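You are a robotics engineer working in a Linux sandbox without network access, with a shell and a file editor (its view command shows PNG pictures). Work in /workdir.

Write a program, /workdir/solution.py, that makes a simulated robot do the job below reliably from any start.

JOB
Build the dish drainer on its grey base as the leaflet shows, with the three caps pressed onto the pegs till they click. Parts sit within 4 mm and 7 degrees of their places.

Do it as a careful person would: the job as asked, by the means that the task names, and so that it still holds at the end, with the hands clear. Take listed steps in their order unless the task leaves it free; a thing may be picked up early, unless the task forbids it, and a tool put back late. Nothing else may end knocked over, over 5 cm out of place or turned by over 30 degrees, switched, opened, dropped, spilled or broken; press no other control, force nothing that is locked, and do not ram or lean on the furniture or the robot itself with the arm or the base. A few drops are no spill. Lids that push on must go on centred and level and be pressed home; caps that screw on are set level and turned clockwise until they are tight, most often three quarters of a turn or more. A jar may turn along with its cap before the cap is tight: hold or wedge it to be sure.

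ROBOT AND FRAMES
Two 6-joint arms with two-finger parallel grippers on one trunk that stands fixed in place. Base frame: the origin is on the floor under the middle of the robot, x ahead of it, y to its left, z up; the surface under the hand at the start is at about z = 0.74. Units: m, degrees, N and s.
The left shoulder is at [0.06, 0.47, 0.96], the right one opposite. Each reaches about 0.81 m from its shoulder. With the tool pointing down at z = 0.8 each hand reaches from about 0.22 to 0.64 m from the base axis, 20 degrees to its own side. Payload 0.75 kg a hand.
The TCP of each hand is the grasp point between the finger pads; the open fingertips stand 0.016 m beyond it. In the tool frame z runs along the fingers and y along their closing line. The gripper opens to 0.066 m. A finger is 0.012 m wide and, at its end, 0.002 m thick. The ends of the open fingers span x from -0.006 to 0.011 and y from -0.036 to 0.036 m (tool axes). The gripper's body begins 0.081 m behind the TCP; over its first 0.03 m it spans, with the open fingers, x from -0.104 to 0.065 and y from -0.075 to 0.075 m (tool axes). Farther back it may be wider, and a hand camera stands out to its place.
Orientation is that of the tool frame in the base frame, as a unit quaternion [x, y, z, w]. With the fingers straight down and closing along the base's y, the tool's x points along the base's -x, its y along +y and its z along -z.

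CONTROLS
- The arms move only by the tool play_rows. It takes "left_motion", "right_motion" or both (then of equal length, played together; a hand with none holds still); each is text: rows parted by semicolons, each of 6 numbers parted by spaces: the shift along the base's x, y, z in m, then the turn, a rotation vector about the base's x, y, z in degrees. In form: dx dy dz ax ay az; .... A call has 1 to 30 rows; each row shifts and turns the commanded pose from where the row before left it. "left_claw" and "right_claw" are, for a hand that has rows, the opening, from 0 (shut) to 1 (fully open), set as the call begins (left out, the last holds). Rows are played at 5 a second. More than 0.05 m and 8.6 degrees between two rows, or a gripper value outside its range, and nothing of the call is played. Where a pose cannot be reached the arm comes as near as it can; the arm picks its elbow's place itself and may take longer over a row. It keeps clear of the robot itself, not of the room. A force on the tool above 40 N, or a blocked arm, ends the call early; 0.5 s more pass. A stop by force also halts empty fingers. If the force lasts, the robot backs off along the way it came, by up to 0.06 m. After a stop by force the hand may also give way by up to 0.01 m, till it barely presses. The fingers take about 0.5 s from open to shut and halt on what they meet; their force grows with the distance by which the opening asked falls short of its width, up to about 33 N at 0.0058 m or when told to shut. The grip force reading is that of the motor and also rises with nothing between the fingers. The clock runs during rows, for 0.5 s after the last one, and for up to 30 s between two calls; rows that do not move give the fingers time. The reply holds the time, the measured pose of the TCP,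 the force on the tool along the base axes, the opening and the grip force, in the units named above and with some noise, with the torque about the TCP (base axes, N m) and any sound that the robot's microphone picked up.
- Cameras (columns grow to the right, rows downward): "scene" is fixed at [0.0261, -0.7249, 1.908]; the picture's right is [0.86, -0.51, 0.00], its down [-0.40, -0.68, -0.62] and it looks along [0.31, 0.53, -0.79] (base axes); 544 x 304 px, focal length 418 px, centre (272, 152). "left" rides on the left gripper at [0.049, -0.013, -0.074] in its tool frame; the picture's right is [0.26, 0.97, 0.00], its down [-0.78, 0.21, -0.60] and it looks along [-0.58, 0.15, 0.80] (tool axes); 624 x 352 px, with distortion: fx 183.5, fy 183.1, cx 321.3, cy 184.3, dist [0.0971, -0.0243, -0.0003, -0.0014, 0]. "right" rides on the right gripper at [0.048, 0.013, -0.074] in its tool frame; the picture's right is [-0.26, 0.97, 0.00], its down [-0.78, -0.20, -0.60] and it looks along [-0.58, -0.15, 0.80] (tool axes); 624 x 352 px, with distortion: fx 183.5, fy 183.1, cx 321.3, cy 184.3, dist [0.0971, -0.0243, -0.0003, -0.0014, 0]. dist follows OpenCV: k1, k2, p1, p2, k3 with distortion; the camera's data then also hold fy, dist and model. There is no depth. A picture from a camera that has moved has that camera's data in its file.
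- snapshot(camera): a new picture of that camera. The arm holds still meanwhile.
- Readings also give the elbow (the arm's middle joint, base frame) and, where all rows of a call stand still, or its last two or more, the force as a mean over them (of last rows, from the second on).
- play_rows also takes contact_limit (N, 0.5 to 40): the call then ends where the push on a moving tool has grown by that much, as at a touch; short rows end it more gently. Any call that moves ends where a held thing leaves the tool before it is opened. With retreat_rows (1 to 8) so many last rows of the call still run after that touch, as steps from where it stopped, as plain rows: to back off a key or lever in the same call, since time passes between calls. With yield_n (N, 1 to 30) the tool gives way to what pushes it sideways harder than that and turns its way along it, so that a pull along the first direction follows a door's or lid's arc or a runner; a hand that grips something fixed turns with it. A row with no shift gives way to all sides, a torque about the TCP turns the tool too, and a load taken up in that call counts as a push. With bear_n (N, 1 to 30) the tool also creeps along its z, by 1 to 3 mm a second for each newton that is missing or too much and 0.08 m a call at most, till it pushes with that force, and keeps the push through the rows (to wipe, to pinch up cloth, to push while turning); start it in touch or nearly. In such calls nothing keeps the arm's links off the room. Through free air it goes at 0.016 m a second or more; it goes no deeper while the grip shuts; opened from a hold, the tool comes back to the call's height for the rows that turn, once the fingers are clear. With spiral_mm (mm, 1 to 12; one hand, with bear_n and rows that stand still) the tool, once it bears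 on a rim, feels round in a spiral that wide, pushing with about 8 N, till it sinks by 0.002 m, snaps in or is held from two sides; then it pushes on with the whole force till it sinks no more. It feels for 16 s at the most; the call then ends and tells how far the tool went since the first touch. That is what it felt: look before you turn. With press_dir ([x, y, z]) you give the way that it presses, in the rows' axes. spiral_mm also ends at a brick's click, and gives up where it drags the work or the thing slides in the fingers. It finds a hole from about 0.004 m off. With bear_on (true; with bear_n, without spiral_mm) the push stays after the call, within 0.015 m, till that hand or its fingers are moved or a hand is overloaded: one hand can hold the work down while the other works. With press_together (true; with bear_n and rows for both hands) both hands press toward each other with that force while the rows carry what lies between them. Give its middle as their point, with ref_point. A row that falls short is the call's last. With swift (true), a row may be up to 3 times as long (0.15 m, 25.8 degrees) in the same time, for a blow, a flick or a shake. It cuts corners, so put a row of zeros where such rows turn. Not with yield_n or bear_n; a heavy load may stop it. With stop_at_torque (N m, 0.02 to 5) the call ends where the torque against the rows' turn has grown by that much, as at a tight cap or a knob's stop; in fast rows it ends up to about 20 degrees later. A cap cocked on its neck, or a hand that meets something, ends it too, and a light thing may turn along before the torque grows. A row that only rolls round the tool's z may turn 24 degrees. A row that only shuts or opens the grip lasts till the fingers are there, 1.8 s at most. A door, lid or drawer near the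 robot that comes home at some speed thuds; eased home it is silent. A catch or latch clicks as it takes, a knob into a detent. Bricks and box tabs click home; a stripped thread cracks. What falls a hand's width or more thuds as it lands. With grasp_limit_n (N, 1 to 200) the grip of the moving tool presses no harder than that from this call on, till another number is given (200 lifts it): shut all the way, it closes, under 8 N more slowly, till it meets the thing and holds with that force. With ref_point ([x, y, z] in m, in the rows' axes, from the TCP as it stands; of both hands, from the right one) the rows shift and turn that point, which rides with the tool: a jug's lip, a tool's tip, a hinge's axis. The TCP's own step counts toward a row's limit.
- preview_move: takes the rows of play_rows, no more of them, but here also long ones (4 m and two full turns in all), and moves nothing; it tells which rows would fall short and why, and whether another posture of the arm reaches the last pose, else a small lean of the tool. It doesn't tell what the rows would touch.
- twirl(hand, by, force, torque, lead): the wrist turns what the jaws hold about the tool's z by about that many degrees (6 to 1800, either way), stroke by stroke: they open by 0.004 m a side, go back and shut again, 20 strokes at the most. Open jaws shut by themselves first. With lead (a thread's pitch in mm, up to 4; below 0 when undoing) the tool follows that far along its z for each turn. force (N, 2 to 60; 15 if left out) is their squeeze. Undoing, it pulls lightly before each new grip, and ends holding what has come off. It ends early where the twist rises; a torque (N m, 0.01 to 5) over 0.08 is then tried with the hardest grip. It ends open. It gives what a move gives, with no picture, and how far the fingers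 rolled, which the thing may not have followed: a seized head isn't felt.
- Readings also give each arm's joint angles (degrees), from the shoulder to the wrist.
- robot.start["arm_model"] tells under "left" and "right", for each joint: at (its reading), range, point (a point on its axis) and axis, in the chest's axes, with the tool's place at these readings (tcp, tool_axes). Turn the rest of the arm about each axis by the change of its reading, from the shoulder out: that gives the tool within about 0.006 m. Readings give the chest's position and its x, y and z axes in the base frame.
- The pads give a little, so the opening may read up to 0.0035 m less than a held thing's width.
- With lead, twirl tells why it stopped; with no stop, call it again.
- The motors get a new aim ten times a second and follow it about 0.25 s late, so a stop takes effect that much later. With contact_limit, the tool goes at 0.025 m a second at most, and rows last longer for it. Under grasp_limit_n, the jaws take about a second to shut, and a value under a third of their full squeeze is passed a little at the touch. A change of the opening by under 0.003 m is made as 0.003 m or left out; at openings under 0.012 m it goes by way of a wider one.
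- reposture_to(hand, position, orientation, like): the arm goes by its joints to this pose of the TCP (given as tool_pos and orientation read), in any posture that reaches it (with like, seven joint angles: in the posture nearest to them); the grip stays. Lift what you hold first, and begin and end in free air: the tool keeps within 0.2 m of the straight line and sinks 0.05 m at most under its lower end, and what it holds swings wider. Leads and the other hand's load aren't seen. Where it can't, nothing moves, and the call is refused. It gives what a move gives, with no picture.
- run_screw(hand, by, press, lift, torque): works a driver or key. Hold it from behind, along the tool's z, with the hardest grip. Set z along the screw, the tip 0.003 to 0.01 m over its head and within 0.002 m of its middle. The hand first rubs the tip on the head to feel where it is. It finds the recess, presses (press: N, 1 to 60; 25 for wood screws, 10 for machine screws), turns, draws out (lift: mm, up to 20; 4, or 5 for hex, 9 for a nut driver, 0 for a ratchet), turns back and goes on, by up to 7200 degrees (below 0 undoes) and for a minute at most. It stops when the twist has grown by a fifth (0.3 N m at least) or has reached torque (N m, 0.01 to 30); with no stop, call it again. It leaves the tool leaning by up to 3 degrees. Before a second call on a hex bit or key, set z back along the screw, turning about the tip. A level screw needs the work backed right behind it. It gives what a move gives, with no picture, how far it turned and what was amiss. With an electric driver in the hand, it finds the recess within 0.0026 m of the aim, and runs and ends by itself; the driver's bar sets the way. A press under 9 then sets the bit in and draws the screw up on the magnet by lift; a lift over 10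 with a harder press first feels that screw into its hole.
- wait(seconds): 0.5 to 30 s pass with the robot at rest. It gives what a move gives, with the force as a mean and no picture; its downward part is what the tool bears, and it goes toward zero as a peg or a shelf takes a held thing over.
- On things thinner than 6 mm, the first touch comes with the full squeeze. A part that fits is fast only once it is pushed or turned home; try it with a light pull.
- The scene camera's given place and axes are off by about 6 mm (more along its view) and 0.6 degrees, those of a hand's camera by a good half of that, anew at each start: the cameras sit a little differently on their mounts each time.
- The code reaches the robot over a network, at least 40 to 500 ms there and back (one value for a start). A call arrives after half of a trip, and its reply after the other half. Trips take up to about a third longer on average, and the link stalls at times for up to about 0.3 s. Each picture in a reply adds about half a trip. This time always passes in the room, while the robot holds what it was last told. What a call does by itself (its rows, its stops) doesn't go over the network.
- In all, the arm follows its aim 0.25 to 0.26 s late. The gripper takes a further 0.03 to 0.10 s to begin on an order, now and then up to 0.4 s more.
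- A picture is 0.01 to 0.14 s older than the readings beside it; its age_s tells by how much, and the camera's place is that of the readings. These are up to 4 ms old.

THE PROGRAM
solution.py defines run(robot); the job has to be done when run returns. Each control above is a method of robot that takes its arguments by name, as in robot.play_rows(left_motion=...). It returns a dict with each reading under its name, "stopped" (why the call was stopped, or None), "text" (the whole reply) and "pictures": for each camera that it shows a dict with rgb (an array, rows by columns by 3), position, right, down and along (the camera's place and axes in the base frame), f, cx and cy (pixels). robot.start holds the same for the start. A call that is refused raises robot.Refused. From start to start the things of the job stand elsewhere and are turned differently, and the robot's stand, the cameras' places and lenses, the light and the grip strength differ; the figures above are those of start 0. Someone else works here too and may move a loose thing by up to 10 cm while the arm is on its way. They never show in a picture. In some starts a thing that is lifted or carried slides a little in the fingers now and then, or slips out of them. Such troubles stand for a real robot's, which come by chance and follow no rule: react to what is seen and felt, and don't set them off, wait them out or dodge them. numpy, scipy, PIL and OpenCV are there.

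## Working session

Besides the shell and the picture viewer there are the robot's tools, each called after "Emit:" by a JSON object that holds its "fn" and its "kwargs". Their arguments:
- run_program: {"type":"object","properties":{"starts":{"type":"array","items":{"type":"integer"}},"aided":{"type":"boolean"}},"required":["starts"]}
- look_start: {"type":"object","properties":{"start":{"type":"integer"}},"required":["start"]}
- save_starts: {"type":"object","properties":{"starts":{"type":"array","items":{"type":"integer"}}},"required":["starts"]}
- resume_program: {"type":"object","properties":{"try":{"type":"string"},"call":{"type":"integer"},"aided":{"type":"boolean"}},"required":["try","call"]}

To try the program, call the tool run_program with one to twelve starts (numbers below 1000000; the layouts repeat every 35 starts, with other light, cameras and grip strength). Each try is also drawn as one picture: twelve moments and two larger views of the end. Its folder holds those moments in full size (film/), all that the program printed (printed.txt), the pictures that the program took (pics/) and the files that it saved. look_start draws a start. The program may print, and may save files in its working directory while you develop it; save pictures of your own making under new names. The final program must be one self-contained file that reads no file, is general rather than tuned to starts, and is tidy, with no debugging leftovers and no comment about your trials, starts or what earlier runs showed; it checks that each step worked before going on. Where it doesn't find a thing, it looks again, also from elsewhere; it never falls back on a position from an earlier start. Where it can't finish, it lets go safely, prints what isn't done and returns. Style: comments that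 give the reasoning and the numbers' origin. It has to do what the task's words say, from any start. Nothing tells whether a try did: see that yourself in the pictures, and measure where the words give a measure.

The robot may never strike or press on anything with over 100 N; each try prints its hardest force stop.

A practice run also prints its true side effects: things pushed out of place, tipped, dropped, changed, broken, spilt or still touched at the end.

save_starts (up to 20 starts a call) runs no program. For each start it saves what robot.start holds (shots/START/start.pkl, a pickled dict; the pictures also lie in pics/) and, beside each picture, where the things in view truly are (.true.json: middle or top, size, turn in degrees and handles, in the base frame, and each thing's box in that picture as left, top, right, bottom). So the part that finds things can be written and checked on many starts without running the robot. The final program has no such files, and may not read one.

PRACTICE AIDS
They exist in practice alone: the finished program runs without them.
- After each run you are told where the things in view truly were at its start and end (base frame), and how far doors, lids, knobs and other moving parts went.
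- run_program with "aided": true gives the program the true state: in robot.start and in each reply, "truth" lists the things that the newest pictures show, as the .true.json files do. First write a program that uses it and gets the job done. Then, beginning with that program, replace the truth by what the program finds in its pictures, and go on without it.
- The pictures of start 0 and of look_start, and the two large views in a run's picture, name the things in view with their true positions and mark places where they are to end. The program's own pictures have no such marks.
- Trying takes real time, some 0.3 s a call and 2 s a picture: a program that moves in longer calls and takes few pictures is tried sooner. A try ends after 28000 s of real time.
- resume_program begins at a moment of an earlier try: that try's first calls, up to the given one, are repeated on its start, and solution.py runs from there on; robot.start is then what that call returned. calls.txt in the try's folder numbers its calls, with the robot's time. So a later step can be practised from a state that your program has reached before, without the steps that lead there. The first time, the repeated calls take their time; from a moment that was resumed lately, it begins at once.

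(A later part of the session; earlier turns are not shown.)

```bash
cd /workdir && cat src/i_plan.py src/j_scene.py
```

```text
# ----------------------------------------------------------------------------
# Planning: which hand takes a part how. Costs are squares of how far a hold
# is from an easy one, each in the measure at which it begins to matter.
# ----------------------------------------------------------------------------
class Kind:
    """How a sort of part is handled. 'turns' is in how many headings it looks alike, 'entry' how deep it goes
    into its seat, and 'care' how much more than a pick its seating needs an arm that is not stretched."""

    def __init__(self, name, width, turns, entry, care, grasps):
        self.name, self.shape, self.width, self.entry, self.care = name, SHAPES[name], width * MM, entry * MM, care
        self.turns = np.array([flat(0, 0, 2 * np.pi * i / turns) for i in range(turns)])
        self.grasps, self.cost = (np.array(column) for column in zip(*grasps))


def bar_grasps(offsets, yaws=(0,)):
    """Across the bar with the tips 4 mm over its underside. Far off its middle its weight would turn it."""
    return [(flat(0, 0, yaw * DEG) @ pose(pointing(0, tilt), (x * MM, 0, 0.0228)), (x / 42) ** 2 + (tilt < 5) * 0.4)
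            for yaw in yaws for x in offsets for tilt in (-15, 0, 12, 22, 31, 39)]


KINDS = {kind.name: kind for kind in (
    Kind("bearer", 20, 2, 9, 1, bar_grasps((-55, -40, -20, 0, 20, 40))),
    Kind("hoop rail", 22, 2, 15, 1, bar_grasps((-65, -45, -25, 0, 25, 45))),
    Kind("peg rail", 22, 1, 15, 1, bar_grasps((-65, -45, -25, 0, 25, 45), (0, 180))),
    # The sleeve is round, so the hand may roll about it. The camera needs some tilt to see the near foot.
    Kind("hoop", 13, 2, 18, 2, [(pose(pointing(0, tilt, roll), (0, 0, 0.0925)), ((tilt - 15) / 25) ** 2)
                                for tilt in (-12, 0, 12, 22, 32) for roll in range(-36, 37, 9)]),
    # A low grip leaves the foot less lever against the pads; from a steep one the foot is hidden.
    Kind("peg", 14, 24, 17, 2, [(pose(pointing(0, tilt), (0, 0, z * MM)), ((tilt - 28) / 15) ** 2 + (z - 66) / 50)
                                for tilt in (12, 20, 28, 35, 42) for z in (66, 86)]),
    # A cap is lower than the fingertips are long, so it is taken by their last 13 mm.
    Kind("cap", 18, 24, 12, 1, [(pose(pointing(0, tilt), (0, 0, 0.0085)) @ shift(-0.0034, 0, -0.011), ((tilt - 18) / 25) ** 2)
                                for tilt in (0, 11, 20, 28, 36)]),
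    Kind("cup", 54, 24, 15, 1, [(pose(pointing(0, tilt), (0, 0, 0.076)), ((tilt - 12) / 30) ** 2) for tilt in (0, 12, 22, 31, 39)]))}

# The leaflet's steps in their order, with the seats in the tray's frame: bearers on its floor, rails 15 mm deep
# in their notches, hoops and pegs down in their holes, caps 12 mm over the pegs' tips, the cup on its pin.
STEPS = (("bearer", [flat(x, 0, 90 * DEG, 0.006) for x in (-0.12, 0.12)]),
         ("hoop rail", [shift(0, y, 0.017) for y in (-0.076, 0)]),
         ("peg rail", [shift(0, 0.076, 0.017)]),
         ("hoop", [flat(0.048 * i, -0.038, 90 * DEG, 0.027) for i in range(-2, 3)]),
         ("peg", [shift(x, 0.076, 0.028) for x in (-0.096, -0.036, 0.024)]),
         ("cap", [shift(x, 0.076, 0.126) for x in (-0.096, -0.036, 0.024)]),
         ("cup", [shift(0.108, 0.076, 0.045)]))


def beyond(value, limit, measure):
    return (np.maximum(value - limit, 0) / measure) ** 2


def strain(hand, T, care=1.0):
    """The cost of tool poses; infinite out of reach, near a joint's end or near the straight wrist."""
    _, _, _, roll, bend, spin = np.moveaxis(inverse(hand, T), -1, 0) / DEG
    wrist = wrist_of(hand, T)
    reach = np.maximum(np.linalg.norm(wrist, axis=-1), np.linalg.norm(wrist + 0.025 * UP, axis=-1))
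    lean = np.arccos(np.clip(-T[..., 2, 2], -1, 1)) / DEG
    cost = (care * beyond(reach, 0.5, 0.045) + beyond(-reach, -0.3, 0.07) + beyond(-bend, -45, 15) + (roll / 50) ** 2
            + beyond(np.abs(spin), 90, 40) + (lean / 32) ** 2)
    possible = (reach < REACH + 0.004) & (reach > 0.17) & (bend > 18) & (bend < 118) & (np.abs(roll) < 80) & (np.abs(spin) < 155)
    return np.where(possible, cost, np.inf)


class Obstacles:
    """Bodies, given as shapes with their poses, together with the table and the robot's own stand."""

    def __init__(self, bodies):
        self.bodies = [(shape, T) for shape, T in bodies]
        self.balls = np.vstack([np.c_[apply(T, shape.bulk[:, :3]), shape.bulk[:, 3]] for shape, T in self.bodies] or np.zeros((1, 4)))

    def clearance(self, poses, gap, load=None):
        """How near the hand comes to anything in these poses. 'load' is the hull of what it carries."""
        hulls = fingers(round(gap / MM)) + PALM + ([] if load is None else [load])
        planes, firsts = np.vstack([h.planes for h in hulls]), np.cumsum([0] + [len(h.planes) for h in hulls[:-1]])
        least, poses = 0.05, np.array(poses)
        for T in poses:
            balls = self.balls[np.linalg.norm(self.balls[:, :3] - T[:3, 3] + 0.06 * T[:3, 2], axis=1) < 0.22]
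            if len(balls):
                outside = np.maximum.reduceat(apply(inv(T), balls[:, :3]) @ planes[:, :3].T + planes[:, 3], firsts, axis=1)
                least = min(least, (outside.min(1) - balls[:, 3]).min())
        # Corners against faces. Heights are known better than places, hence the 4 mm to their credit.
        corners = np.vstack([apply(T, np.vstack([h.corners for h in hulls])) for T in poses])
        least = min(least, corners[:, 2].min() - TABLE_Z + 0.004)
        for shape, T in self.bodies:
            local = apply(inv(T), corners[corners[:, 2] < T[2, 3] + 0.06])
            for low, high, _ in shape.boxes if len(local) else ():
                least = min(least, np.maximum(low - local, local - high).max(1).min() + 0.004)
        # The stand reaches to x = 0.17 under z = 0.85, and each arm's foot is about 0.1 m in radius.
        feet = np.hypot(corners[:, 0] - SHOULDER["left"][0], np.abs(corners[:, 1]) - SHOULDER["left"][1])
        return min(least, np.maximum(corners[:, 0] - 0.16, corners[:, 2] - 0.85).min(), feet.min() - 0.11)


def pull_in(hand, T):
    """T, drawn level toward the shoulder as far as it is out of reach."""
    w = wrist_of(hand, T)
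    over = np.hypot(*w[:2]) - np.sqrt(max((REACH + 0.004) ** 2 - w[2] ** 2, 0.01))
    return shift(*-unit(w[:2]) * max(over, 0)) @ T


def backed_off(hand, T, way):
    """The empty hand leaves a hold along its fingers for 25 mm, then upward."""
    return pull_in(hand, shift(0, 0, max(way - 0.025, 0)) @ T @ shift(0, 0, -min(way, 0.025)))


def load_hull(shape, in_tool):
    box = np.array(list(itertools.product(*zip(np.maximum(shape.low, (-1, -1, 0)), np.minimum(shape.high, (1, 1, 0.11))))))
    return Hull(apply(in_tool, box) / MM)


class Site:
    """A pose of a part, and the cost of holding it there by hand, turn and grasp. Room is checked on demand."""

    def __init__(self, kind, X, obstacles=None, care=1.0, extra=0.0, grasps=None):
        self.kind, self.X, self.obstacles = kind, X, obstacles
        self.grasps = kind.grasps if grasps is None else grasps
        self.holds = X @ kind.turns[:, None] @ self.grasps
        self.cost = np.array([strain(hand, self.holds, care) for hand in HANDS]) + extra
        self.checked = np.isinf(self.cost)

    def check(self, h, turn, grasp):
        if self.checked[h, turn, grasp]:
            return True
        hand, T, kind = HANDS[h], self.holds[turn, grasp], self.kind
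        room = self.obstacles.clearance([backed_off(hand, T, way) for way in (0, 0.012, 0.025, 0.05, 0.09)], kind.width + 0.008)
        if room > 0:
            lifted = [pull_in(hand, shift(0, 0, up) @ T) for up in (0.012, 0.03, 0.055, 0.085, 0.12)]
            room = min(room, self.obstacles.clearance(lifted, kind.width))
        if room > 0 and np.linalg.norm(lifted[-1][:2, 3] - T[:2, 3]) > 0.003:
            room = min(room, self.obstacles.clearance(lifted[1:], kind.width, load_hull(kind.shape, inv(self.grasps[grasp]))) + 0.002)
        self.cost[h, turn, grasp] += beyond(-room, -0.008, 0.003) if room > 0.0015 else np.inf
        self.checked[h, turn, grasp] = True
        return False


def rough_costs(start, end):
    return start.cost.min(1) + end.cost.min(1) + start.kind.cost


def best_carry(start, end, limit=np.inf):
    """The cheapest way to carry a part between two sites: (cost, hand, grasp in the part's frame), or None."""
    while True:
        total = rough_costs(start, end)
        h, grasp = np.unravel_index(total.argmin(), total.shape)
        if total[h, grasp] >= limit:
            return None
        turns = [site.cost[h, :, grasp].argmin() for site in (start, end)]
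        if all(site.check(h, turn, grasp) for site, turn in zip((start, end), turns)):
            return total[h, grasp], HANDS[h], start.kind.turns[turns[0]] @ start.grasps[grasp]


# ----------------------------------------------------------------------------
# The things of this job, and how they are told in a set of pictures
# ----------------------------------------------------------------------------
AREA = Plane((0.1, -0.85), (0.92, 0.9))     # all that the arms reach, with room for a bar's far end

# Where hoops and pegs stand in their holder; a hoop's holes are narrow, a peg can lean by 3 degrees.
HOLDER_SLOTS = {"hoop": [flat(0.044 * i, 0.028, 90 * DEG, 0.005) for i in range(-2, 3)],
                "peg": [shift(0.066 * i, -0.065, 0.005) for i in range(-1, 2)]}
IN_HOLE = {"hoop": sigma(0.4, 0.4, 0.3, 1.5, 0.2, 0.4), "peg": sigma(0.4, 0.4, 0.3, 1.5, 1.5, 0)}


STANDS_ON = {"hoop rail": "bearer", "peg rail": "bearer", "hoop": "hoop rail", "peg": "peg rail", "cap": "peg", "cup": "peg rail"}


class Spot:
    """A place for a part: its pose under a parent, how deep it goes in there, and the part that is in it."""

    def __init__(self, kind, T, parent=None, entry=0.0):
        self.kind, self.T, self.parent, self.entry = kind, T, parent, entry
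        self.supports, self.body, self.failures = [], None, 0

    def goal(self):
        """A seat follows the parts under it, which have some play in their own seats."""
        if not self.supports or any(seat.body is None for seat in self.supports):
            return self.T if self.parent is None else self.parent.world() @ self.T
        poses = [seat.body.world() @ inv(seat.T) @ self.T for seat in self.supports]
        if len(poses) == 1:
            return poses[0]
        a, b = (apply(T, (apply(inv(self.T), seat.T[:3, 3])[0], 0, 0)) for T, seat in zip(poses, self.supports))
        return flat(*(a + b)[:2] / 2, np.arctan2(*(b - a)[1::-1]), (self.parent.world() @ self.T)[2, 3])


class Scene(World):
    def __init__(self):
        super().__init__()
        counts = {"tray": 1, "holder": 1, **{kind: len(seats) for kind, seats in STEPS}}
        self.parts = {kind: [self.add(Node(kind, np.eye(4), None, kind), np.zeros(6)) for _ in range(n)]
                      for kind, n in counts.items()}
        self.tray, self.holder = self.parts["tray"][0], self.parts["holder"][0]
        self.rails = self.parts["hoop rail"] + self.parts["peg rail"]
        self.edge, self.table = 0.0, None
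        self.seats = {}
        for kind, poses in STEPS:
            self.seats[kind] = [Spot(KINDS[kind], T, self.tray, KINDS[kind].entry) for T in poses]
            for i, seat in enumerate(self.seats[kind]):
                below = self.seats.get(STANDS_ON.get(kind), [])
                seat.supports = below[i:i + 1] if kind == "cap" else below
        self.slots = {kind: [Spot(KINDS[kind], T, self.holder, 0.019) for T in poses] for kind, poses in HOLDER_SLOTS.items()}

    def missing(self):
        return [body for bodies in self.parts.values() for body in bodies if body not in self.bodies]

    def spot_of(self, body):
        return next((spot for spot in self.seats.get(body.kind, []) + self.slots.get(body.kind, []) if spot.body is body), None)

    def obstacles(self, *without):
        return Obstacles((body.shape, body.world()) for body in self.bodies if body not in without)

    def prior(self, body):
        return IN_HOLE[body.kind] if body.parent is self.holder else level(6, 3)

    def find_edge(self, pictures):
        """The table's near edge runs across, somewhere before the tray: the floor turns to bare top there."""
        bare, seen = AREA.lay(self, pictures, TABLE_Z, lambda picture: picture.bare)
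        x, y = AREA.xy[:, 0, 0], AREA.xy[0, :, 1]
        middle = np.abs(y - self.tray.T[1, 3]) < 0.4
        share = (bare * seen)[:, middle].sum(1) / (seen[:, middle].sum(1) + 5)
        rise = np.convolve(share, np.repeat([1, -1], 8), "same") * (x < self.tray.T[0, 3] - 0.1)
        self.edge = x[np.argmax(rise)]

    def bound_table(self):
        """Things are put down only between those that stood there, and not behind the tray, where the leaflet leans."""
        points = np.vstack([apply(body.world(), body.shape.P) for body in self.bodies])
        self.table = np.array([(self.edge, points[:, 1].min()), (self.tray.T[0, 3] + 0.13, points[:, 1].max())])

    def confirm(self, pictures, body, T, spread, parent=None, riders=()):
        """Tries the body near T. Returns how well its edges and its colour agree with the pictures, up to 2."""
        self.put(body, T, spread, parent)
        for rider, slot in riders:
            self.put(rider, slot, IN_HOLE[rider.kind] / 3, body)
        views, group = best_views(self, pictures, body, 3), [body] + [rider for rider, _ in riders]
        shown, fitting = np.array(list(self.fit(views, group, scan=True).values())).T
        fitting, colour = shown @ fitting / (shown.sum() + 1), np.mean([colour_share(self, views, one) for one in group])
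        log("confirm %s %s: %.0f %.2f colour %.2f" % (body.kind, body.place().round(3), shown.sum(), fitting, colour))  #dev
        return (fitting + colour) * (fitting > 0.3 and colour > 0.6)

    def take_best(self, pictures, body, tries, enough=1.65):
        """Confirms the tries in turn till one is beyond doubt, and keeps the best."""
        before = self.save()
        best = (1.25, before)
        for arguments in tries:
            quality = self.confirm(pictures, body, *arguments)
            if quality > best[0]:
                best = (quality, self.save())
            self.restore(before)
            if quality > enough:
                break
        self.restore(best[1])
        return body in self.bodies

    def find_standing(self, pictures, body, riders=()):
        on_table = AREA.xy[..., 0] > self.edge
        found = [T for score, T in find(self, pictures, body.kind, AREA, allowed=on_table) if score > 0.6]
        if not riders:
            return self.take_best(pictures, body, [(T, level(6, 3)) for T in found])
        return self.take_best(pictures, body, [(T @ flat(0, 0, turn), level(8, 4), None, riders)
                                               for T in found[:2] for turn in (0, np.pi)])

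    def sort_rails(self, pictures, rails):
        """The rails differ by their holes alone, which also tell the peg rail's ends apart."""
        poses = [[rail.T, rail.T @ flat(0, 0, np.pi)] for rail in rails]
        views = [best_views(self, pictures, rail, 3) for rail in rails]
        contrast = np.array([[[hole_contrast(self, seen, SHAPES[rail.kind], T) for T in both] for seen, both in zip(views, poses)]
                             for rail in rails])
        log("holes", str(contrast[-2:].astype(float).round(2).tolist()))  #dev
        for i, j in zip(*linear_sum_assignment(-contrast.max(2))):
            self.put(rails[i], poses[j][contrast[i, j].argmax()], level(2, 1))
            rails[i].shape = SHAPES[rails[i].kind]

    def find_parts(self, pictures):
        """Large things first: each makes the cameras' places surer and explains its colour away for the next."""
        if self.tray not in self.bodies and not self.find_standing(pictures, self.tray):
            return
        self.find_edge(pictures)
        if self.holder not in self.bodies:
            riders = [one for kind, slots in HOLDER_SLOTS.items() for one in zip(self.parts[kind], slots)]
            if self.find_standing(pictures, self.holder, riders):
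                for kind, slots in self.slots.items():
                    for slot, body in zip(slots, self.parts[kind]):
                        slot.body = body
        rails = [rail for rail in self.rails if rail not in self.bodies]
        for rail in rails:
            rail.shape = SHAPES["rail"]
        for body in rails + self.parts["bearer"] + self.parts["cup"] + self.parts["cap"]:
            if body not in self.bodies:
                self.find_standing(pictures, body)
        if rails and all(rail in self.bodies for rail in rails):
            self.sort_rails(pictures, rails)
        else:
            for rail in rails:
                self.forget(rail)
```

```bash
cd /workdir && cat src/k_moves.py; cat dev/harness.py dev/main.py dev/build.py
```

```text
# ----------------------------------------------------------------------------
# Choosing the next move
# ----------------------------------------------------------------------------
RELAY = 5.0     # the cost of putting a part down for the other hand or for another grasp; twice that into a hole


def footprint(shape, T):
    """Points over the part's ground plan, 15 mm apart at most."""
    axes = [np.linspace(a, b, 2 + int((b - a) / 0.015)) for a, b in zip(shape.low[:2], shape.high[:2])]
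    return apply(T, [(x, y, 0) for x in axes[0] for y in axes[1]])


def distance_to(shape, T, points):
    """How far the points lie outside the part's ground plan."""
    local = apply(inv(T), points)[..., :2]
    return np.linalg.norm(np.maximum(np.maximum(shape.low[:2] - local, local - shape.high[:2]), 0), axis=-1)


def free_spots(scene, body, keep_clear=()):
    """Places on the table with room for the fingers; for a bearer also the tray's floor between the pockets."""
    kind, (low, high) = KINDS[body.kind], scene.table
    long = kind.shape.high[0] > 0.05
    grid = Plane(low, high, 0.03 if long else 0.02).xy.reshape(-1, 2)
    taken = [(other.shape, other.world()) for other in scene.bodies if other is not body and other.parent is None]
    spots = []
    for yaw in np.array((0, 30, 60, 90, 120, 150) if long else (0,)) * DEG:
        points = footprint(kind.shape, flat(0, 0, yaw)) + np.c_[grid, np.zeros(len(grid))][:, None]
        margin = -0.03 if long else 0.012       # a bar's end may stand over the edge
        free = ((points[..., :2] > low + (margin, 0)) & (points[..., :2] < high)).all((1, 2)) & (grid[:, 0] > low[0] + 0.025)
        for shape, T in taken + list(keep_clear):
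            free[free] = distance_to(shape, T, points[free]).min(1, initial=1) > 0.02
        spots += [Spot(kind, flat(x, y, yaw, TABLE_Z)) for x, y in grid[free]]
    if body.kind == "bearer" and not keep_clear:
        spots += [Spot(kind, flat(x, y, 90 * DEG, 0.006), scene.tray) for x in np.linspace(-0.07, 0.07, 8) for y in (0,)]
    return spots


def site_of(scene, body, spot=None, rough=False):
    """Where the body is, or would be in the spot. After failures there, chance picks among the better grasps."""
    kind, place = KINDS[body.kind], body if spot is None else spot
    site = Site(kind, body.world() if spot is None else spot.goal(), None if rough else scene.obstacles(body),
                kind.care if spot is not None and spot.entry else 1.0)
    if place.failures:
        site.cost += place.failures * (1 + 3 * np.random.default_rng(place.failures).random((2, 1, site.cost.shape[2])))
    return site


def best_route(scene, bodies, seat):
    """The cheapest way of one of these parts into the seat, straight or by way of another spot.
    Returns the part and the legs, each as hand, grasp and spot."""
    kind, best = seat.kind, (np.inf, None, [])
    starts = {body: site_of(scene, body) for body in bodies}
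    ends = {body: site_of(scene, body, seat) for body in bodies}
    for body in sorted(bodies, key=lambda body: rough_costs(starts[body], ends[body]).min()):
        # A part taken from another seat leaves that to be filled again.
        extra = 3 * RELAY * (scene.spot_of(body) in scene.seats[kind.name])
        carry = best_carry(starts[body], ends[body], best[0] - extra)
        if carry:
            best = (carry[0] + extra, body, [(*carry[1:], seat)])
    relays = []
    for body in bodies:
        if scene.spot_of(body) not in scene.seats[kind.name] and best[0] > RELAY + starts[body].cost.min() + ends[body].cost.min():
            holes = [] if kind.name in ("cap", "cup") else scene.seats[kind.name] + scene.slots.get(kind.name, [])
            spots = [spot for spot in holes if spot.body is None and spot is not seat]
            for spot in spots + ([] if kind.name in HOLDER_SLOTS else free_spots(scene, body)):
                site, extra = site_of(scene, body, spot, rough=True), RELAY * (2 if spot.entry else 1)
                relays.append((extra + rough_costs(starts[body], site).min() + rough_costs(site, ends[body]).min(), extra, body, spot, site))
    for least, extra, body, spot, site in sorted(relays, key=lambda relay: relay[0]):
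        if least >= best[0] - 0.5:
            break
        site.obstacles = starts[body].obstacles
        first = best_carry(starts[body], site, best[0] - extra - rough_costs(site, ends[body]).min())
        second = first and best_carry(site, ends[body], best[0] - extra - first[0])
        if second:
            best = (extra + first[0] + second[0], body, [(*first[1:], spot), (*second[1:], seat)])
    log("route %s %.1f" % (kind.name, best[0]))  #dev
    return best


def next_route(scene, name):
    """The hardest seat comes first, while the hand has most room and the others can serve as relays."""
    seats, parts = scene.seats[name], scene.parts[name]
    loose = [body for body in parts if scene.spot_of(body) not in seats]
    starts = [site_of(scene, body, rough=True) for body in loose]

    def hardness(seat):
        end = Site(seat.kind, seat.goal(), care=seat.kind.care)
        return min(min(rough_costs(start, end).min() for start in starts), 50) + end.cost.min()

    order = sorted(seats, key=hardness, reverse=True)
    for i, seat in enumerate(order):
        if seat.body is None:
            easier = [other.body for other in order[i + 1:] if other.body is not None and name != "cap"]
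            _, body, legs = best_route(scene, loose + easier, seat)
            if legs:
                return body, legs
    return None, []


def build_cost(scene, starts, T):
    """Roughly what the whole job costs with the tray at T."""
    total = 0.0
    for name, seats in STEPS:
        kind = KINDS[name]
        ends = [Site(kind, T @ seat, care=kind.care) for seat in seats]
        direct = np.array([[rough_costs(start, end).min() for end in ends] for start in starts[name]])
        alone = [np.array([(site.cost.min(1) + kind.cost).min() for site in sites]) for sites in (starts[name], ends)]
        relayed = alone[0][:, None] + alone[1] + RELAY * (3.5 if name in HOLDER_SLOTS else 1.8)
        cost = np.minimum(np.minimum(direct, relayed), 150)
        total += cost[linear_sum_assignment(cost)].sum()
    return total


def swept(scene, way):
    """The tray's poses along a straight way."""
    return [(scene.tray.shape, shift(*way * s) @ scene.tray.T) for s in np.linspace(0, 1, 2 + int(np.linalg.norm(way) / 0.02))[1:]]


def in_the_way(scene, way):
    """The things that the tray would come within 12 mm of, unless it is that near them already and stays so."""
    things = []
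    for body in scene.bodies:
        if body.parent is None and body is not scene.tray:
            points = footprint(body.shape, body.T)
            now = distance_to(scene.tray.shape, scene.tray.T, points).min()
            if min(distance_to(shape, T, points).min() for shape, T in swept(scene, way)) < min(now - 0.001, 0.012):
                things.append(body)
    return things


def best_tow(scene, way):
    """The tray follows straight if its rim is pulled where the way from its middle crosses it, but for
    the corners and the pockets. Returns cost, hand and grasp."""
    tray, half = scene.tray, scene.tray.shape.high[:2] - 0.0015
    ahead = way[:2] @ tray.T[:2, :2]
    point = ahead / np.abs(ahead / half).max()
    on_end = abs(point[0]) / half[0] > abs(point[1]) / half[1]
    point[int(on_end)] = np.clip(point[int(on_end)], -0.08, 0.08)
    grasps = np.array([pose(pointing(90 * on_end + yaw, tilt), (*point, 0.027)) for yaw in (0, 180) for tilt in (0, 10, 20, 30, 38)])
    obstacles, best = scene.obstacles(tray, *in_the_way(scene, way)), (np.inf, None, None)
    for hand in HANDS:
        for G, cost in zip(grasps, sum(strain(hand, T @ grasps) for T in (tray.T, shift(*way) @ tray.T))):
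            poses = [shift(*way * s) @ tray.T @ G for s in (0, 0.33, 0.67, 1)]
            if cost < best[0] and obstacles.clearance(poses + [backed_off(hand, poses[i], 0.05) for i in (0, 3)], 0.02) > 0.004:
                best = (cost, hand, G)
    return best


def plan_tray(scene):
    """Both arms are short for this table. Returns how far the tray is best pulled, and whether the drainer
    is best built in it turned round: the tray's ends are alike, but the leaflet has the peg rail at the back."""
    tray = scene.tray
    starts = {name: [site_of(scene, body, rough=True) for body in scene.parts[name]] for name in KINDS}
    room = footprint(tray.shape, tray.T)[:, 0].min() - scene.edge
    options = []
    for dx, dy in itertools.product(np.unique(np.linspace(0, max(room, 0), 5).tolist() + [room + 0.02]), np.linspace(-0.1, 0.1, 9)):
        way = np.array([-dx, dy, 0])
        things = in_the_way(scene, way)
        if scene.holder not in things:
            effort = 4 * way.any() + 30 * np.linalg.norm(way) + 8 * (dx > room + 0.001) + 2 * RELAY * len(things)
            for turn in (0, np.pi):
                T = shift(*way) @ tray.T @ flat(0, 0, turn)
                options.append((effort + build_cost(scene, starts, T) + 20 * (T[0, 1] < -0.5), way, turn))
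    best = (np.inf, np.zeros(3), 0)
    for cost, way, turn in sorted(options, key=lambda option: option[0]):
        if cost < best[0] and way.any():
            cost += best_tow(scene, way)[0] / 2
        if cost < best[0]:
            best = (cost, way, turn)
    log("tray plan %.0f" % best[0], best[1].round(3), best[2], "room %.3f" % room)  #dev
    return best[1:]


def best_aside(scene, body, way):
    """A leg that takes the body out of the tray's way, to where its seats are within reach."""
    kind, start = KINDS[body.kind], site_of(scene, body)
    ends = [Site(kind, shift(*way) @ seat.goal(), care=kind.care) for seat in scene.seats[body.kind]]
    sites = [(site_of(scene, body, spot, rough=True), spot) for spot in free_spots(scene, body, swept(scene, way))]
    onward = [min(min(rough_costs(site, end).min() for end in ends), 30) for site, _ in sites]
    best = (np.inf, None)
    for i in np.argsort([rough_costs(start, site).min() + more for (site, _), more in zip(sites, onward)]):
        site, spot = sites[i]
        site.obstacles = start.obstacles
        carry = best_carry(start, site, best[0] - onward[i] - 0.5)
        if carry:
            best = (carry[0] + onward[i], (*carry[1:], spot))
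    return best[1]


# ---- development harness ----
import pickle, os, time, io, traceback
np.set_printoptions(suppress=True, linewidth=200, precision=3)
U = np.r_[[1000] * 3, [1 / DEG] * 3]
LOG, DEV = [], dict(robot=None, files=False)
def log(*a):
    r = DEV['robot']; LOG.append(('%d ' % r.n if r else '') + ' '.join(' '.join(str(v).split()) if isinstance(v, np.ndarray) else str(v) for v in a).replace('[ ', '[').replace(' ]', ']'))
    if DEV['files']: open('log.txt', 'a').write(LOG[-1] + '\n')
class Rec:
    def __init__(s, robot, n=0):
        s.r, s.start, s.Refused, s.n, s.log, s.truth, s.last = robot, robot.start, robot.Refused, n, [], [], {}
    def __getattr__(s, name):
        def call(**kw):
            r = getattr(s.r, name)(**kw); s.n += 1; s.last = r
            if r.get('truth') and name == 'snapshot': s.truth = r['truth']
            s.log.append((s.n, name, kw, {k: v for k, v in r.items() if k != 'pictures'}))
            more = [l for l in r['text'].split('\n') if not l.startswith(('left_', 'right_', 'chest', 't:')) and 'joints allow' not in l]
            if more and name != 'snapshot': log('  !!', ' | '.join(more)[:300])
            return r
        return call
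def shared():
    d = {k: v for k, v in globals().items() if isinstance(v, type) and v.__module__ == Job.__module__}
    d.update({'S' + k: v for k, v in SHAPES.items()}); d.update({'K' + k: v for k, v in KINDS.items()}); d['robot'] = DEV['robot']
    return d
def dumps(job):
    ids = {id(v): k for k, v in shared().items()}; f = io.BytesIO(); p = pickle.Pickler(f); p.persistent_id = lambda o: ids.get(id(o))
    job.scene.outlines = []; p.dump(job); return f.getvalue()
def loads(b):
    u = pickle.Unpickler(io.BytesIO(b)); u.persistent_load = shared().__getitem__; return u.load()
def checkpoint(job, name):
    if DEV['files']:
        open('ck%04d.pkl' % DEV['robot'].n, 'wb').write(dumps(job)); pickle.dump(DEV['robot'].log, open('log.pkl', 'wb'))
    log('CK', name, 't', DEV['robot'].last.get('t'))
def describe(arm, T):
    q = inverse(arm.name, T) / DEG
    return 'reach %.3f lean %.0f q456 %.0f %.0f %.0f' % (np.linalg.norm(wrist_of(arm.name, T)), np.arccos(-T[2, 2]) / DEG, *q[3:])
def relative_spread(w, arm, body, spot):
    pts = [(-.038, 0, 0), (.038, 0, 0)] if body.kind == 'hoop' else [(0, 0, 0)]
    def f(): w.pose_hands(); return (apply(body.world(), pts) - apply(spot.goal(), pts))[:, :2].ravel()
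    saved, f0 = w.save(), f(); nodes = [body, arm.slack, arm.offsets, arm.base, w.tray] + [s.body for s in spot.supports if s.body]; J = np.zeros((len(f0), len(w.P)))
    for n in nodes:
        for i in range(6):
            T = n.T; n.T = n.moved(T, np.eye(6)[i] * 1e-5); J[:, w.block(n).start + i] = (f() - f0) * 1e5; n.T = T
    w.pose_hands(); return (np.sqrt(np.diag(J @ w.P @ J.T)) * 1000).round(1)
def DRAW(o, k=2):
    im = cv2.resize(o.picture.rgb.astype(np.uint8)[..., ::-1], None, fx=k, fy=k, interpolation=cv2.INTER_CUBIC)
    for uv, e, st in zip(o.uv, o.residual(), o.strength):
        cv2.circle(im, tuple(np.rint(((uv + .5) * k - .5) * 16).astype(int)), 10, (255, 0, 255) if st < .15 else (0, 255, 0) if abs(e) < .9 else (0, 0, 255), -1, cv2.LINE_AA, 4)
    return im
def note_view(job, arm, picture, saved, fits, colours, odd, needed):
    w = job.scene
    if DEV['files']: cv2.imwrite('v%04d.jpg' % DEV['robot'].n, DRAW(w.outlines[0]) if w.outlines else picture.rgb[..., ::-1], [1, 85])
    after, T1 = w.save(), arm.camera.world(); w.restore(saved); T0 = arm.camera.world(); w.restore(after)
    log('   see', (untwist(inv(T0) @ T1) * U).round(1)[:3], *['%s %s %d/%.2f c%.2f' % (b.kind, ' '.join(str((untwist(inv(saved[0][b][0]) @ b.T) * U).round(1)).split()), *fits.get(b, (0, 0)), colours.get(b, (0, 0))[1]) for b in needed],
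        *['ODD %s %d/%.2f c%d/%.2f' % (b.kind, *fits[b], *colours[b]) for b in odd])
TKIND = {'drainer base': 'tray', 'notched bearer': 'bearer', 'plate hoop': 'hoop', 'glass peg': 'peg', 'cutlery cup': 'cup', 'peg cap': 'cap', 'hoop holder': 'holder'}
def judge(truth):
    B = [(k, flat(*t['centre'][:2], (t['yaw'] + (90 if k in ('bearer', 'hoop') else 0)) * DEG, t['foot_top_z'][0])) for t in truth for k in [TKIND.get(t['name'], t['name'])]]
    tray = [T for k, T in B if k == 'tray']
    if not tray: return 'no truth'
    res = []
    for turn in (0, np.pi):
        out = []
        for k, T in B:
            if k in KINDS:
                e = min(((untwist(inv(tray[0] @ flat(0, 0, turn) @ S) @ T)[:3] * 1000) for S in dict(STEPS)[k]), key=np.linalg.norm); out.append((k, np.linalg.norm(e)))
        res.append(out)
    out = min(res, key=lambda o: sum(min(e, 20) for _, e in o))
    return 'JUDGE %s ' % ('ok' if max(e for _, e in out) < 3.5 else 'BAD') + ' '.join('%s%s%.1f' % (k[0], k[-1], e) for k, e in out)
def dev_run(robot):
    t = time.process_time(); DEV['files'] = True
    r = DEV['robot'] = Rec(robot); resume = robot.start.get('t', 0) > 0
    try:
        if resume:
            f = open('/workdir/dev/resume.txt').read().strip(); r.n = int(f[-8:-4]); job = loads(open('/workdir/runs/' + f, 'rb').read()); job.resume()
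        else: Job(r).run()
    except Exception:
        log(traceback.format_exc()); print(traceback.format_exc()[-300:])
    pickle.dump(r.log, open('log.pkl', 'wb')); r.snapshot(camera='scene')
    log(judge(r.truth), 'calls', r.n, 't', r.log[-2][3].get('t'), 'cpu %.0f' % (time.process_time() - t)); print(LOG[-1])
def run(robot): dev_run(robot)
import sys,glob,pickle
sys.path.insert(0,'/workdir')
src=''.join(open(f).read() for f in sorted(glob.glob('/workdir/src/[a-y]_*.py')))
for f in sys.argv[1:]: src+=open(f).read()
open('/workdir/solution.py','w').write(src)
compile(src,'solution.py','exec'); print(len(src.splitlines()),'lines')
```

```bash
cd /workdir && cat src/m_job.py
```

```text
# ----------------------------------------------------------------------------
# The job
# ----------------------------------------------------------------------------
class Trouble(Exception):
    """A step did not work; the job goes on from what is known now."""


class Job:
    def __init__(self, robot):
        self.scene = Scene()
        self.arms = self.scene.hands = {name: Arm(self.scene, name, robot) for name in HANDS}
        self.load = dict.fromkeys(self.arms.values())

    # ---- getting about ----
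    def travel(self, arm, T, margin=0.022):
        """Up, across at the lowest height that clears everything, and down."""
        for other in self.arms.values():
            if other is not arm:
                self.park(other)
        self.fly(arm, T, margin)

    def fly(self, arm, T, margin=0.022):
        A, body = arm.tool_at(arm.q), self.load[arm]
        obstacles = self.scene.obstacles(body)
        hull = None if body is None else load_hull(body.shape, body.T)
        gap = arm.claw * FULL_GAP if body is None else arm.gap
        for z in np.arange(min(A[2, 3], T[2, 3]), 1.09, 0.015):
            top = [arm.pull_in(shift(0, 0, max(z - P[2, 3], 0)) @ P) for P in (A, T)]
            path = arm.across(*top)
            if obstacles.clearance(top[:1] + path, gap, hull) > margin:
                break
        if z > A[2, 3] + 0.002:
            arm.climb(A, z)
        arm.through(path)
        if z > T[2, 3] + 0.002:
            arm.climb(T, T[2, 3], z)

    def park(self, arm):
        T = pose(pointing(), SHOULDER[arm.name] * (1, 1.1, 1) + (0.2, 0, 0.07))
        if arm.miss(T) > 0.05:
            self.fly(arm, T, 0.04)

    def view(self, arm, target, yaw, distance=0.36):
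        """Takes a picture with the target 8 degrees ahead of the fingers' line, the middle of what they leave free."""
        target = np.array([target[0], target[1], TABLE_Z])
        outward = unit((target - SHOULDER[arm.name]) * (1, 1, 0))
        for lean in sorted(range(-24, 41, 4), key=lambda lean: abs(lean - 1)):
            R = rot(np.cross(outward, UP) * lean * DEG) @ pointing(yaw)
            T = pose(R, target - R @ (arm.camera.T[:3, 3] + distance * unit(np.array([-0.15, 0, 1]))))
            if np.isfinite(strain(arm.name, T)):
                break
        else:
            T = arm.pull_in(pose(rot(np.cross(outward, UP) * 25 * DEG) @ pointing(yaw), target - 0.12 * outward + 0.27 * UP))
        self.travel(arm, T, 0.04)
        return arm.look()

    # ---- seeing ----
    def survey(self):
        """Sideways views each cover a strip across the table, forward ones a strip along it."""
        scene, pictures, middle = self.scene, [], np.array([0.47, 0.05])
        for arm in self.arms.values():
            self.park(arm)
        for arm, side in zip(self.arms.values(), (1, -1)):
            own = []
            for ahead, aside, yaw in ((0, 0, -80), (0, 0.05, -25), (-0.15, 0.14, -10), (0, 0.29, -80), (0, 0.52, -70), (0.03, 0.38, 0)):
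                own.append(self.view(arm, middle + (ahead, side * aside), side * yaw))
                if len(pictures + own) == 1:
                    score, T = find(scene, own, "tray", AREA, count=1)[0]
                    middle = T[:2, 3] if score > 0.6 else middle
            share = scene.fit_mount(arm, own)
            log("mount %.2f" % share)  #dev
            pictures += own
        for picture in pictures:
            scene.pose_hands(picture)
            scene.prepare(picture)
        before = scene.save()
        align(scene, pictures, Plane((0.15, -0.7), (0.8, 0.8), 0.007))
        scene.find_parts(pictures)
        scene.refit(pictures, before, scene.prior)
        if scene.missing():
            raise Trouble("not found: " + ", ".join(body.kind for body in scene.missing()))
        scene.bound_table()

    def see(self, arm, *needed):
        """Takes a picture and fits what is near. The needed bodies have to be where they are thought."""
        scene, picture = self.scene, arm.look()
        eye = arm.camera.place()
        near = [body for body in scene.bodies if np.linalg.norm(body.place() - eye) < 0.3 + 0.7 * body.shape.high.max()]
        saved = scene.save()
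        fits = scene.fit([picture], near, scan=True)
        colours = scene.support(picture)
        odd = [body for body in near if fits[body][0] > 6 and fits[body][1] < 0.3 or colours[body][0] > 150 and colours[body][1] < 0.5]
        note_view(self, arm, picture, saved, fits, colours, odd, needed)  #dev
        if odd:
            scene.restore(saved)
            near = [body for body in near if body not in odd]
            if near:
                scene.fit([picture], near, scan=True)
        return picture

    # ---- handling ----
    def opening(self, arm, body, hold):
        """As wide as the neighbours allow, up to 12 mm a side."""
        obstacles, width = self.scene.obstacles(body), KINDS[body.kind].width
        poses = [backed_off(arm.name, hold, way) for way in (0, 0.012, 0.025, 0.05)]
        gaps = np.minimum(width + np.array([0.024, 0.018, 0.013, 0.008]), FULL_GAP)
        return max(gaps, key=lambda gap: min(obstacles.clearance(poses, gap), (gap - width) / 2))

    def approach(self, arm, body, G):
        for way in (0.06, 0.022, 0.0):
            T = backed_off(arm.name, body.world() @ G, way)
            if way > 0.05:
                self.travel(arm, T)
            else:
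                arm.settle(T, 1.5 * MM)
            self.see(arm, body)
        if arm.miss(body.world() @ G) > 1.0 * MM:
            arm.settle(body.world() @ G, 1.0 * MM)

    def pick(self, arm, body, G):
        scene, kind = self.scene, KINDS[body.kind]
        log("PICK", arm.name, body.kind, body.place().round(3), describe(arm, body.world() @ G))  #dev
        arm.claw = self.opening(arm, body, body.world() @ G) / FULL_GAP
        self.approach(arm, body, G)
        arm.grip(0)
        log("  shut", arm.gap, (untwist(inv(arm.tool.T) @ body.world() @ G) * U).round(1))  #dev
        if not kind.width - 0.0055 < arm.gap < kind.width + 0.002:
            raise Trouble("the %s is not between the fingers" % body.kind)
        # The pads centre the part and square it up, but for a hoop's roll about its sleeve.
        off = untwist(inv(arm.tool.T) @ body.world() @ G) * (1, 0, 1, body.kind == "hoop", 1, 0)
        spot, T = scene.spot_of(body), twist(off) @ inv(G)
        if spot is not None:
            spot.body = None
        scene.put(body, T, sigma(0.7, 0.3, 0.7, 1.0 if body.kind in ("hoop", "cap") else 0.4, 1.5, 0.4), arm.tool, inv(T))
        self.load[arm] = body
        self.disturb(arm)
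        A = arm.tool.T
        arm.through([shift(0, 0, up) @ A for up in np.linspace(0.004, 0.028, 7)])
        self.see(arm, body)

    def disturb(self, arm):
        """Whatever stands near the fingers may have been nudged."""
        for body in self.scene.bodies:
            if body.parent is None and distance_to(body.shape, body.T, arm.tool.place()) < 0.03:
                self.scene.loosen(body, sigma(0.4, 0.4, 0, 0, 0, 0.15))

    def slacken(self, body, measure=1.0):
        """A held part may have turned or slid between the pads."""
        roll = 1.0 if body.kind in ("hoop", "cap") else 0.2
        self.scene.loosen(body, sigma(0.5, 0.15, 0.5, roll, 1.5, 0.2) * measure, axes=inv(body.T))

    def place(self, arm, body, spot):
        scene, kind = self.scene, spot.kind
        turn = self.best_turn(arm, body, spot)

        def aim(height):
            return shift(0, 0, height) @ spot.goal() @ turn @ inv(body.T)

        def error():
            """The part's origin from its goal, in the base frame."""
            return body.place() - spot.goal()[:3, 3]

        log("PLACE", arm.name, body.kind, spot.goal()[:3, 3].round(3), describe(arm, aim(0)))  #dev
        self.travel(arm, arm.pull_in(aim(spot.entry + 0.035)))
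        for attempt in range(12):
            self.slacken(body, 0.5 if attempt == 0 else 1.0)
            self.see(arm, body)
            arm.line(arm.pull_in(aim(spot.entry + 0.014)))
            self.see(arm, body)
            if not spot.entry:
                break
            for height in (0.008, 0.004):
                arm.line(aim(spot.entry + height))
            e0 = error()  #dev
            inside = False
            for depth in (0.004, 0.010):
                arm.line(aim(max(spot.entry - depth, -0.001)), 0.002, learn=False)
                log("  plunge", (e0 / MM).round(1), (error() / MM).round(1), "F", arm.force, "sd", relative_spread(scene, arm, body, spot))  #dev
                inside = error()[2] < spot.entry - 0.55 * depth
                if not inside:
                    break
            if inside:
                break
            arm.line(shift(0, 0, spot.entry + 0.008 - error()[2]) @ arm.tool.T, 0.004, learn=False)
            arm.line(arm.pull_in(aim(spot.entry + 0.03)))
        else:
            raise Trouble("the %s does not go in" % body.kind)
        if body.kind == "cap" and spot.entry:
            self.press(arm, aim, error)
        else:
            for over in (0.001, 0.003, 0.005):
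                arm.line(aim(-over), 0.003, learn=False)
                log("  down", (error() / MM).round(1), "F", arm.force)  #dev
                if error()[2] < 0.8 * MM:
                    break
        self.release(arm, body, spot, turn)

    def best_turn(self, arm, body, spot):
        """The part may lie otherwise in the fingers than was planned."""
        site = Site(spot.kind, spot.goal(), self.scene.obstacles(body), spot.kind.care, grasps=inv(body.T)[None])
        h = HANDS.index(arm.name)
        rough = site.cost[h, :, 0].copy()
        while not site.check(h, site.cost[h, :, 0].argmin(), 0):
            pass
        if np.isinf(site.cost[h].min()):
            log("  no turn is possible", rough.min())  #dev
            holds = site.holds[:, 0]
            return spot.kind.turns[np.argmin(np.where(np.isfinite(rough), rough, 1000 + np.linalg.norm(wrist_of(arm.name, holds), axis=1)))]
        return spot.kind.turns[site.cost[h, :, 0].argmin()]

    def press(self, arm, aim, error):
        """A push bends the soft arm outward unless each joint is given its share of it beforehand."""
        off = np.zeros(3)
        for force in range(4, 37, 3):
            off[:2] -= 0.4 * error()[:2]
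            T = shift(*off) @ aim(error()[2] - 1.5 * MM)
            arm.follow([arm.angles_for(T, arm.q)], 1, False, np.array([0, 0, -force, 0, 0, 0]))
            log("  press", force, (error() / MM).round(1), "F", arm.force, arm.heard)  #dev
            if "snap" in arm.heard:
                break
        arm.line(shift(0, 0, 0.001) @ arm.tool.T, learn=False)

    def release(self, arm, body, spot, turn):
        scene = self.scene
        arm.line(arm.tool.T, learn=False)
        hold = arm.tool.T
        arm.grip(self.opening(arm, body, hold))
        self.load[arm] = None
        goal = spot.goal()
        parent = spot.parent
        scene.put(body, goal if parent is None else inv(parent.world()) @ goal, sigma(1.2, 1.2, 1.5, 1, 1, 1), parent)
        self.disturb(arm)
        arm.through([backed_off(arm.name, hold, way) for way in (0.006, 0.014, 0.025, 0.04)])
        self.see(arm, body)
        off = untwist(inv(spot.goal()) @ body.world())
        log("  END", (off * U).round(1))  #dev
        spot.body = body
        settled = body.T @ twist(-off * (0, 0, 1, body.kind not in HOLDER_SLOTS, body.kind != "peg", 0))
        if body.kind != "cap" or parent is None:
            scene.put(body, settled, IN_HOLE.get(body.kind, level(0.7, 0.3)), parent)

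    def carry(self, body, legs):
        for hand, G, spot in legs:
            arm = self.arms[hand]
            self.pick(arm, body, G)
            self.place(arm, body, spot)

    def tow(self, way):
        scene, tray = self.scene, self.scene.tray
        _, hand, G = best_tow(scene, way)
        arm = self.arms[hand]
        log("TOW", hand, way.round(3), describe(arm, tray.T @ G))  #dev
        arm.claw = 0.018 / FULL_GAP
        self.approach(arm, tray, G)
        arm.grip(0)
        if not 0.001 < arm.gap < 0.006:
            raise Trouble("the tray's rim is not between the fingers")
        A = arm.tool.T
        for _ in range(2):
            arm.line(shift(*way) @ A, 0.008, learn=False)
        scene.put(tray, shift(*(arm.tool.T - A)[:2, 3]) @ tray.T, level(3, 3), axes=flat(*G[:2, 3], 0))
        hold = arm.tool.T
        arm.grip(0.018)
        arm.through([backed_off(hand, hold, up) for up in (0.01, 0.025, 0.05, 0.08)])
        self.see(arm, tray)
        log("  tray at", tray.T[:2, 3].round(3), yaw_of(tray.T) / DEG)  #dev

    def set_tray(self):
        scene = self.scene
        self.towed = 1  #dev
        way, turn = plan_tray(scene)
        if turn:
            scene.turn_round(scene.tray)
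        if way.any():
            for body in in_the_way(scene, way):
                self.carry(body, [best_aside(scene, body, way)])
            self.tow(way)

    def build(self):
        for name, seats in self.scene.seats.items():
            while any(seat.body is None for seat in seats):
                checkpoint(self, name)  #dev
                body, legs = next_route(self.scene, name)
                if not legs:
                    raise Trouble("no way to the seat of a " + name)
                self.carry(body, legs)

    def run(self):
        self.survey()
        checkpoint(self, "survey")  #dev
        self.set_tray()
        self.build()
        for arm in self.arms.values():
            self.park(arm)

    def resume(self):  #dev
        if not self.scene.seats["bearer"][0].body and not getattr(self, "towed", 0): self.set_tray()  #dev
        self.build()  #dev
        for arm in self.arms.values(): self.park(arm)  #dev
```

```bash
cd /workdir && cat tools.py | head -40; ls runs/030_start3 | tr '\n' ' ' | cut -c1-1500; echo; awk '$1>=213 && $1<=262' runs/030_start3/log.txt | cut -c1-220
```

```text
import cv2,numpy as np,json,pickle,glob,os
def up(src,dst,k=3,box=None):
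    im=cv2.imread(src)
    if box: im=im[box[1]:box[3],box[0]:box[2]]
    cv2.imwrite(dst,cv2.resize(im,None,fx=k,fy=k,interpolation=cv2.INTER_CUBIC))
def sheet(files,dst,cols=2,k=1,box=None,label=True):
    ims=[]
    for f in files:
        im=cv2.imread(f) if isinstance(f,str) else f
        if box: im=im[box[1]:box[3],box[0]:box[2]]
        if k!=1: im=cv2.resize(im,None,fx=k,fy=k,interpolation=cv2.INTER_CUBIC)
        im=im.copy()
        if label and isinstance(f,str): cv2.putText(im,'/'.join(f.split('/')[-3:]).replace('/pics',''),(3,12),0,0.4,(0,255,255),1)
        ims.append(im)
    h=max(i.shape[0] for i in ims);w=max(i.shape[1] for i in ims)
    rows=(len(ims)+cols-1)//cols
    S=np.zeros((rows*h,cols*w,3),np.uint8)
    for n,i in enumerate(ims): S[n//cols*h:n//cols*h+i.shape[0],n%cols*w:n%cols*w+i.shape[1]]=i
    cv2.imwrite(dst,S)
def grid(f,k=3,box=(0,0,624,352),gam=1.0,step=20):
    im=cv2.imread(f) if isinstance(f,str) else f
    im=(255*(im/255.)**gam).astype(np.uint8)[box[1]:box[3],box[0]:box[2]]
    im=cv2.resize(im,None,fx=k,fy=k,interpolation=cv2.INTER_CUBIC)
    for x in range(-(-box[0]//step)*step,box[2],step):
        X=int((x-box[0]+.5)*k); cv2.putText(im,str(x),(X-12,10),0,.35,(0,255,255),1)
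        for y in range(-(-box[1]//step)*step,box[3],step):
            Y=int((y-box[1]+.5)*k); cv2.circle(im,(X,Y),1,(0,0,255),-1); cv2.putText(im,str(y),(0,Y+4),0,.35,(0,255,255),1)
    return im
def draw(o,k=2,base=None,res=True):
    im=cv2.resize(o.picture.rgb.astype(np.uint8)[...,::-1],None,fx=k,fy=k,interpolation=cv2.INTER_CUBIC) if base is None else base
    if len(o.P)==0: return im
    o.locate()
    r=o.residual() if res and hasattr(o,'goal') else np.zeros(len(o.P)); st=o.strength if res and hasattr(o,'goal') else np.ones(len(o.P))
    for uv,n,e,s in zip(o.uv,o.normal,r,st):
        p=tuple(np.rint(((uv+.5)*k-.5)*16).astype(int))
        cv2.circle(im,p,10,(255,0,255) if s<.15 else (0,255,0) if abs(e)<.7 else (0,0,255),-1,cv2.LINE_AA,4)
    return im
calls.txt ck0037.pkl ck0095.pkl ck0123.pkl ck0152.pkl ck0181.pkl ck0213.pkl film film.png log.pkl log.txt pics printed.txt solution.py v0042.jpg v0047.jpg v0049.jpg v0052.jpg v0056.jpg v0058.jpg v0063.jpg v0068.jpg v0072.jpg v0077.jpg v0080.jpg v0083.jpg v0085.jpg v0095.jpg v0100.jpg v0103.jpg v0105.jpg v0108.jpg v0112.jpg v0114.jpg v0123.jpg v0126.jpg v0131.jpg v0133.jpg v0136.jpg v0139.jpg v0141.jpg v0152.jpg v0156.jpg v0158.jpg v0160.jpg v0165.jpg v0169.jpg v0171.jpg v0181.jpg v0185.jpg v0188.jpg v0191.jpg v0196.jpg v0200.jpg v0202.jpg v0213.jpg v0218.jpg v0223.jpg v0227.jpg v0233.jpg v0237.jpg v0239.jpg v0245.jpg v0247.jpg v0253.jpg v0255.jpg v0261.jpg v0263.jpg v0269.jpg v0271.jpg v0277.jpg v0279.jpg v0285.jpg v0287.jpg v0293.jpg v0295.jpg v0301.jpg v0303.jpg v0309.jpg v0311.jpg v0317.jpg v0319.jpg v0325.jpg v0327.jpg 

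213    see [-0.2 -0.2 -0.2] peg rail [0.6 0. -0. 0.2 0.2 -0.2] 34/0.77 c0.90 ODD bearer 10/0.20 c688/0.62
213   END [0.6 -0. -0.1 0.2 0.2 -0.2]
213 CK hoop t None
213 route hoop 2.9
213 PICK right hoop [0.541 -0.431 0.745] reach 0.444 lean 29 q456 37 49 -27
218    see [-1.1 -0.3 -0.3] hoop [0. 0. 0. 0. 0. 0.] 18/0.90 c0.98 ODD cup 15/0.00 c11692/0.74
223    see [0.3 0. 0.] hoop [0. 0. -0. 0. 0. 0.] 22/0.90 c0.98 ODD cup 13/0.02 c9660/0.67
227    see [-0.1 -0.1 0.2] hoop [-0. 0. 0. 0. 0. 0.] 22/0.84 c0.98 ODD cup 11/0.02 c3604/0.68
231   shut 0.0099 [0.3 -0.9 0.6 -0.1 0.3 0.2]
233    see [-0.2 -0. 0.] hoop [-0.2 -0.2 -0.1 -0.2 0.1 -0.] 8/0.66 c0.99 ODD cup 11/0.00 c4860/0.71
233 PLACE right hoop [0.33 0.072 0.767] reach 0.512 lean 30 q456 -4 36 74
237    see [0.3 -0.2 -0.2] hoop [-0.1 0. 0. -0. 0. 0.] 7/0.56 c0.99
239    see [0.1 -0.2 -0.] hoop [-0.1 0. 0. -0. 0. 0.] 7/0.43 c0.99
242   plunge [-0.1 0.3 21.3] [-0. 2. 17.8] F [0. 2.6 5.1] sd [1.9 1.3 1.9 1.2]
245    see [-0.1 -0.2 -0.2] hoop [-0. 0. 0.2 0.1 0.1 0.1] 7/0.43 c0.97
247    see [0. 0.1 0.1] hoop [-0.3 0. 0.1 0. 0.2 0.1] 6/0.64 c0.97
250   plunge [-0.1 -0.2 21.] [1.2 2.3 18.3] F [-1.3 -1.7 5.] sd [1.8 0.9 1.7 0.7]
253    see [0.1 -0.2 -0.1] hoop [-0.2 -0.6 0.1 -0.3 0.2 0.] 5/0.73 c0.97
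255    see [0. 0.3 -0.] hoop [0.1 -0.1 0. -0. -0. -0.] 5/0.59 c0.97
258   plunge [-1.4 0.2 20.8] [0.3 3.8 18.] F [0.7 3.3 4.5] sd [1.8 0.8 1.7 0.5]
261    see [-0.1 -0.3 0.] hoop [0.2 0.1 0.1 0.1 -0.2 -0.1] 6/0.64 c0.97
```

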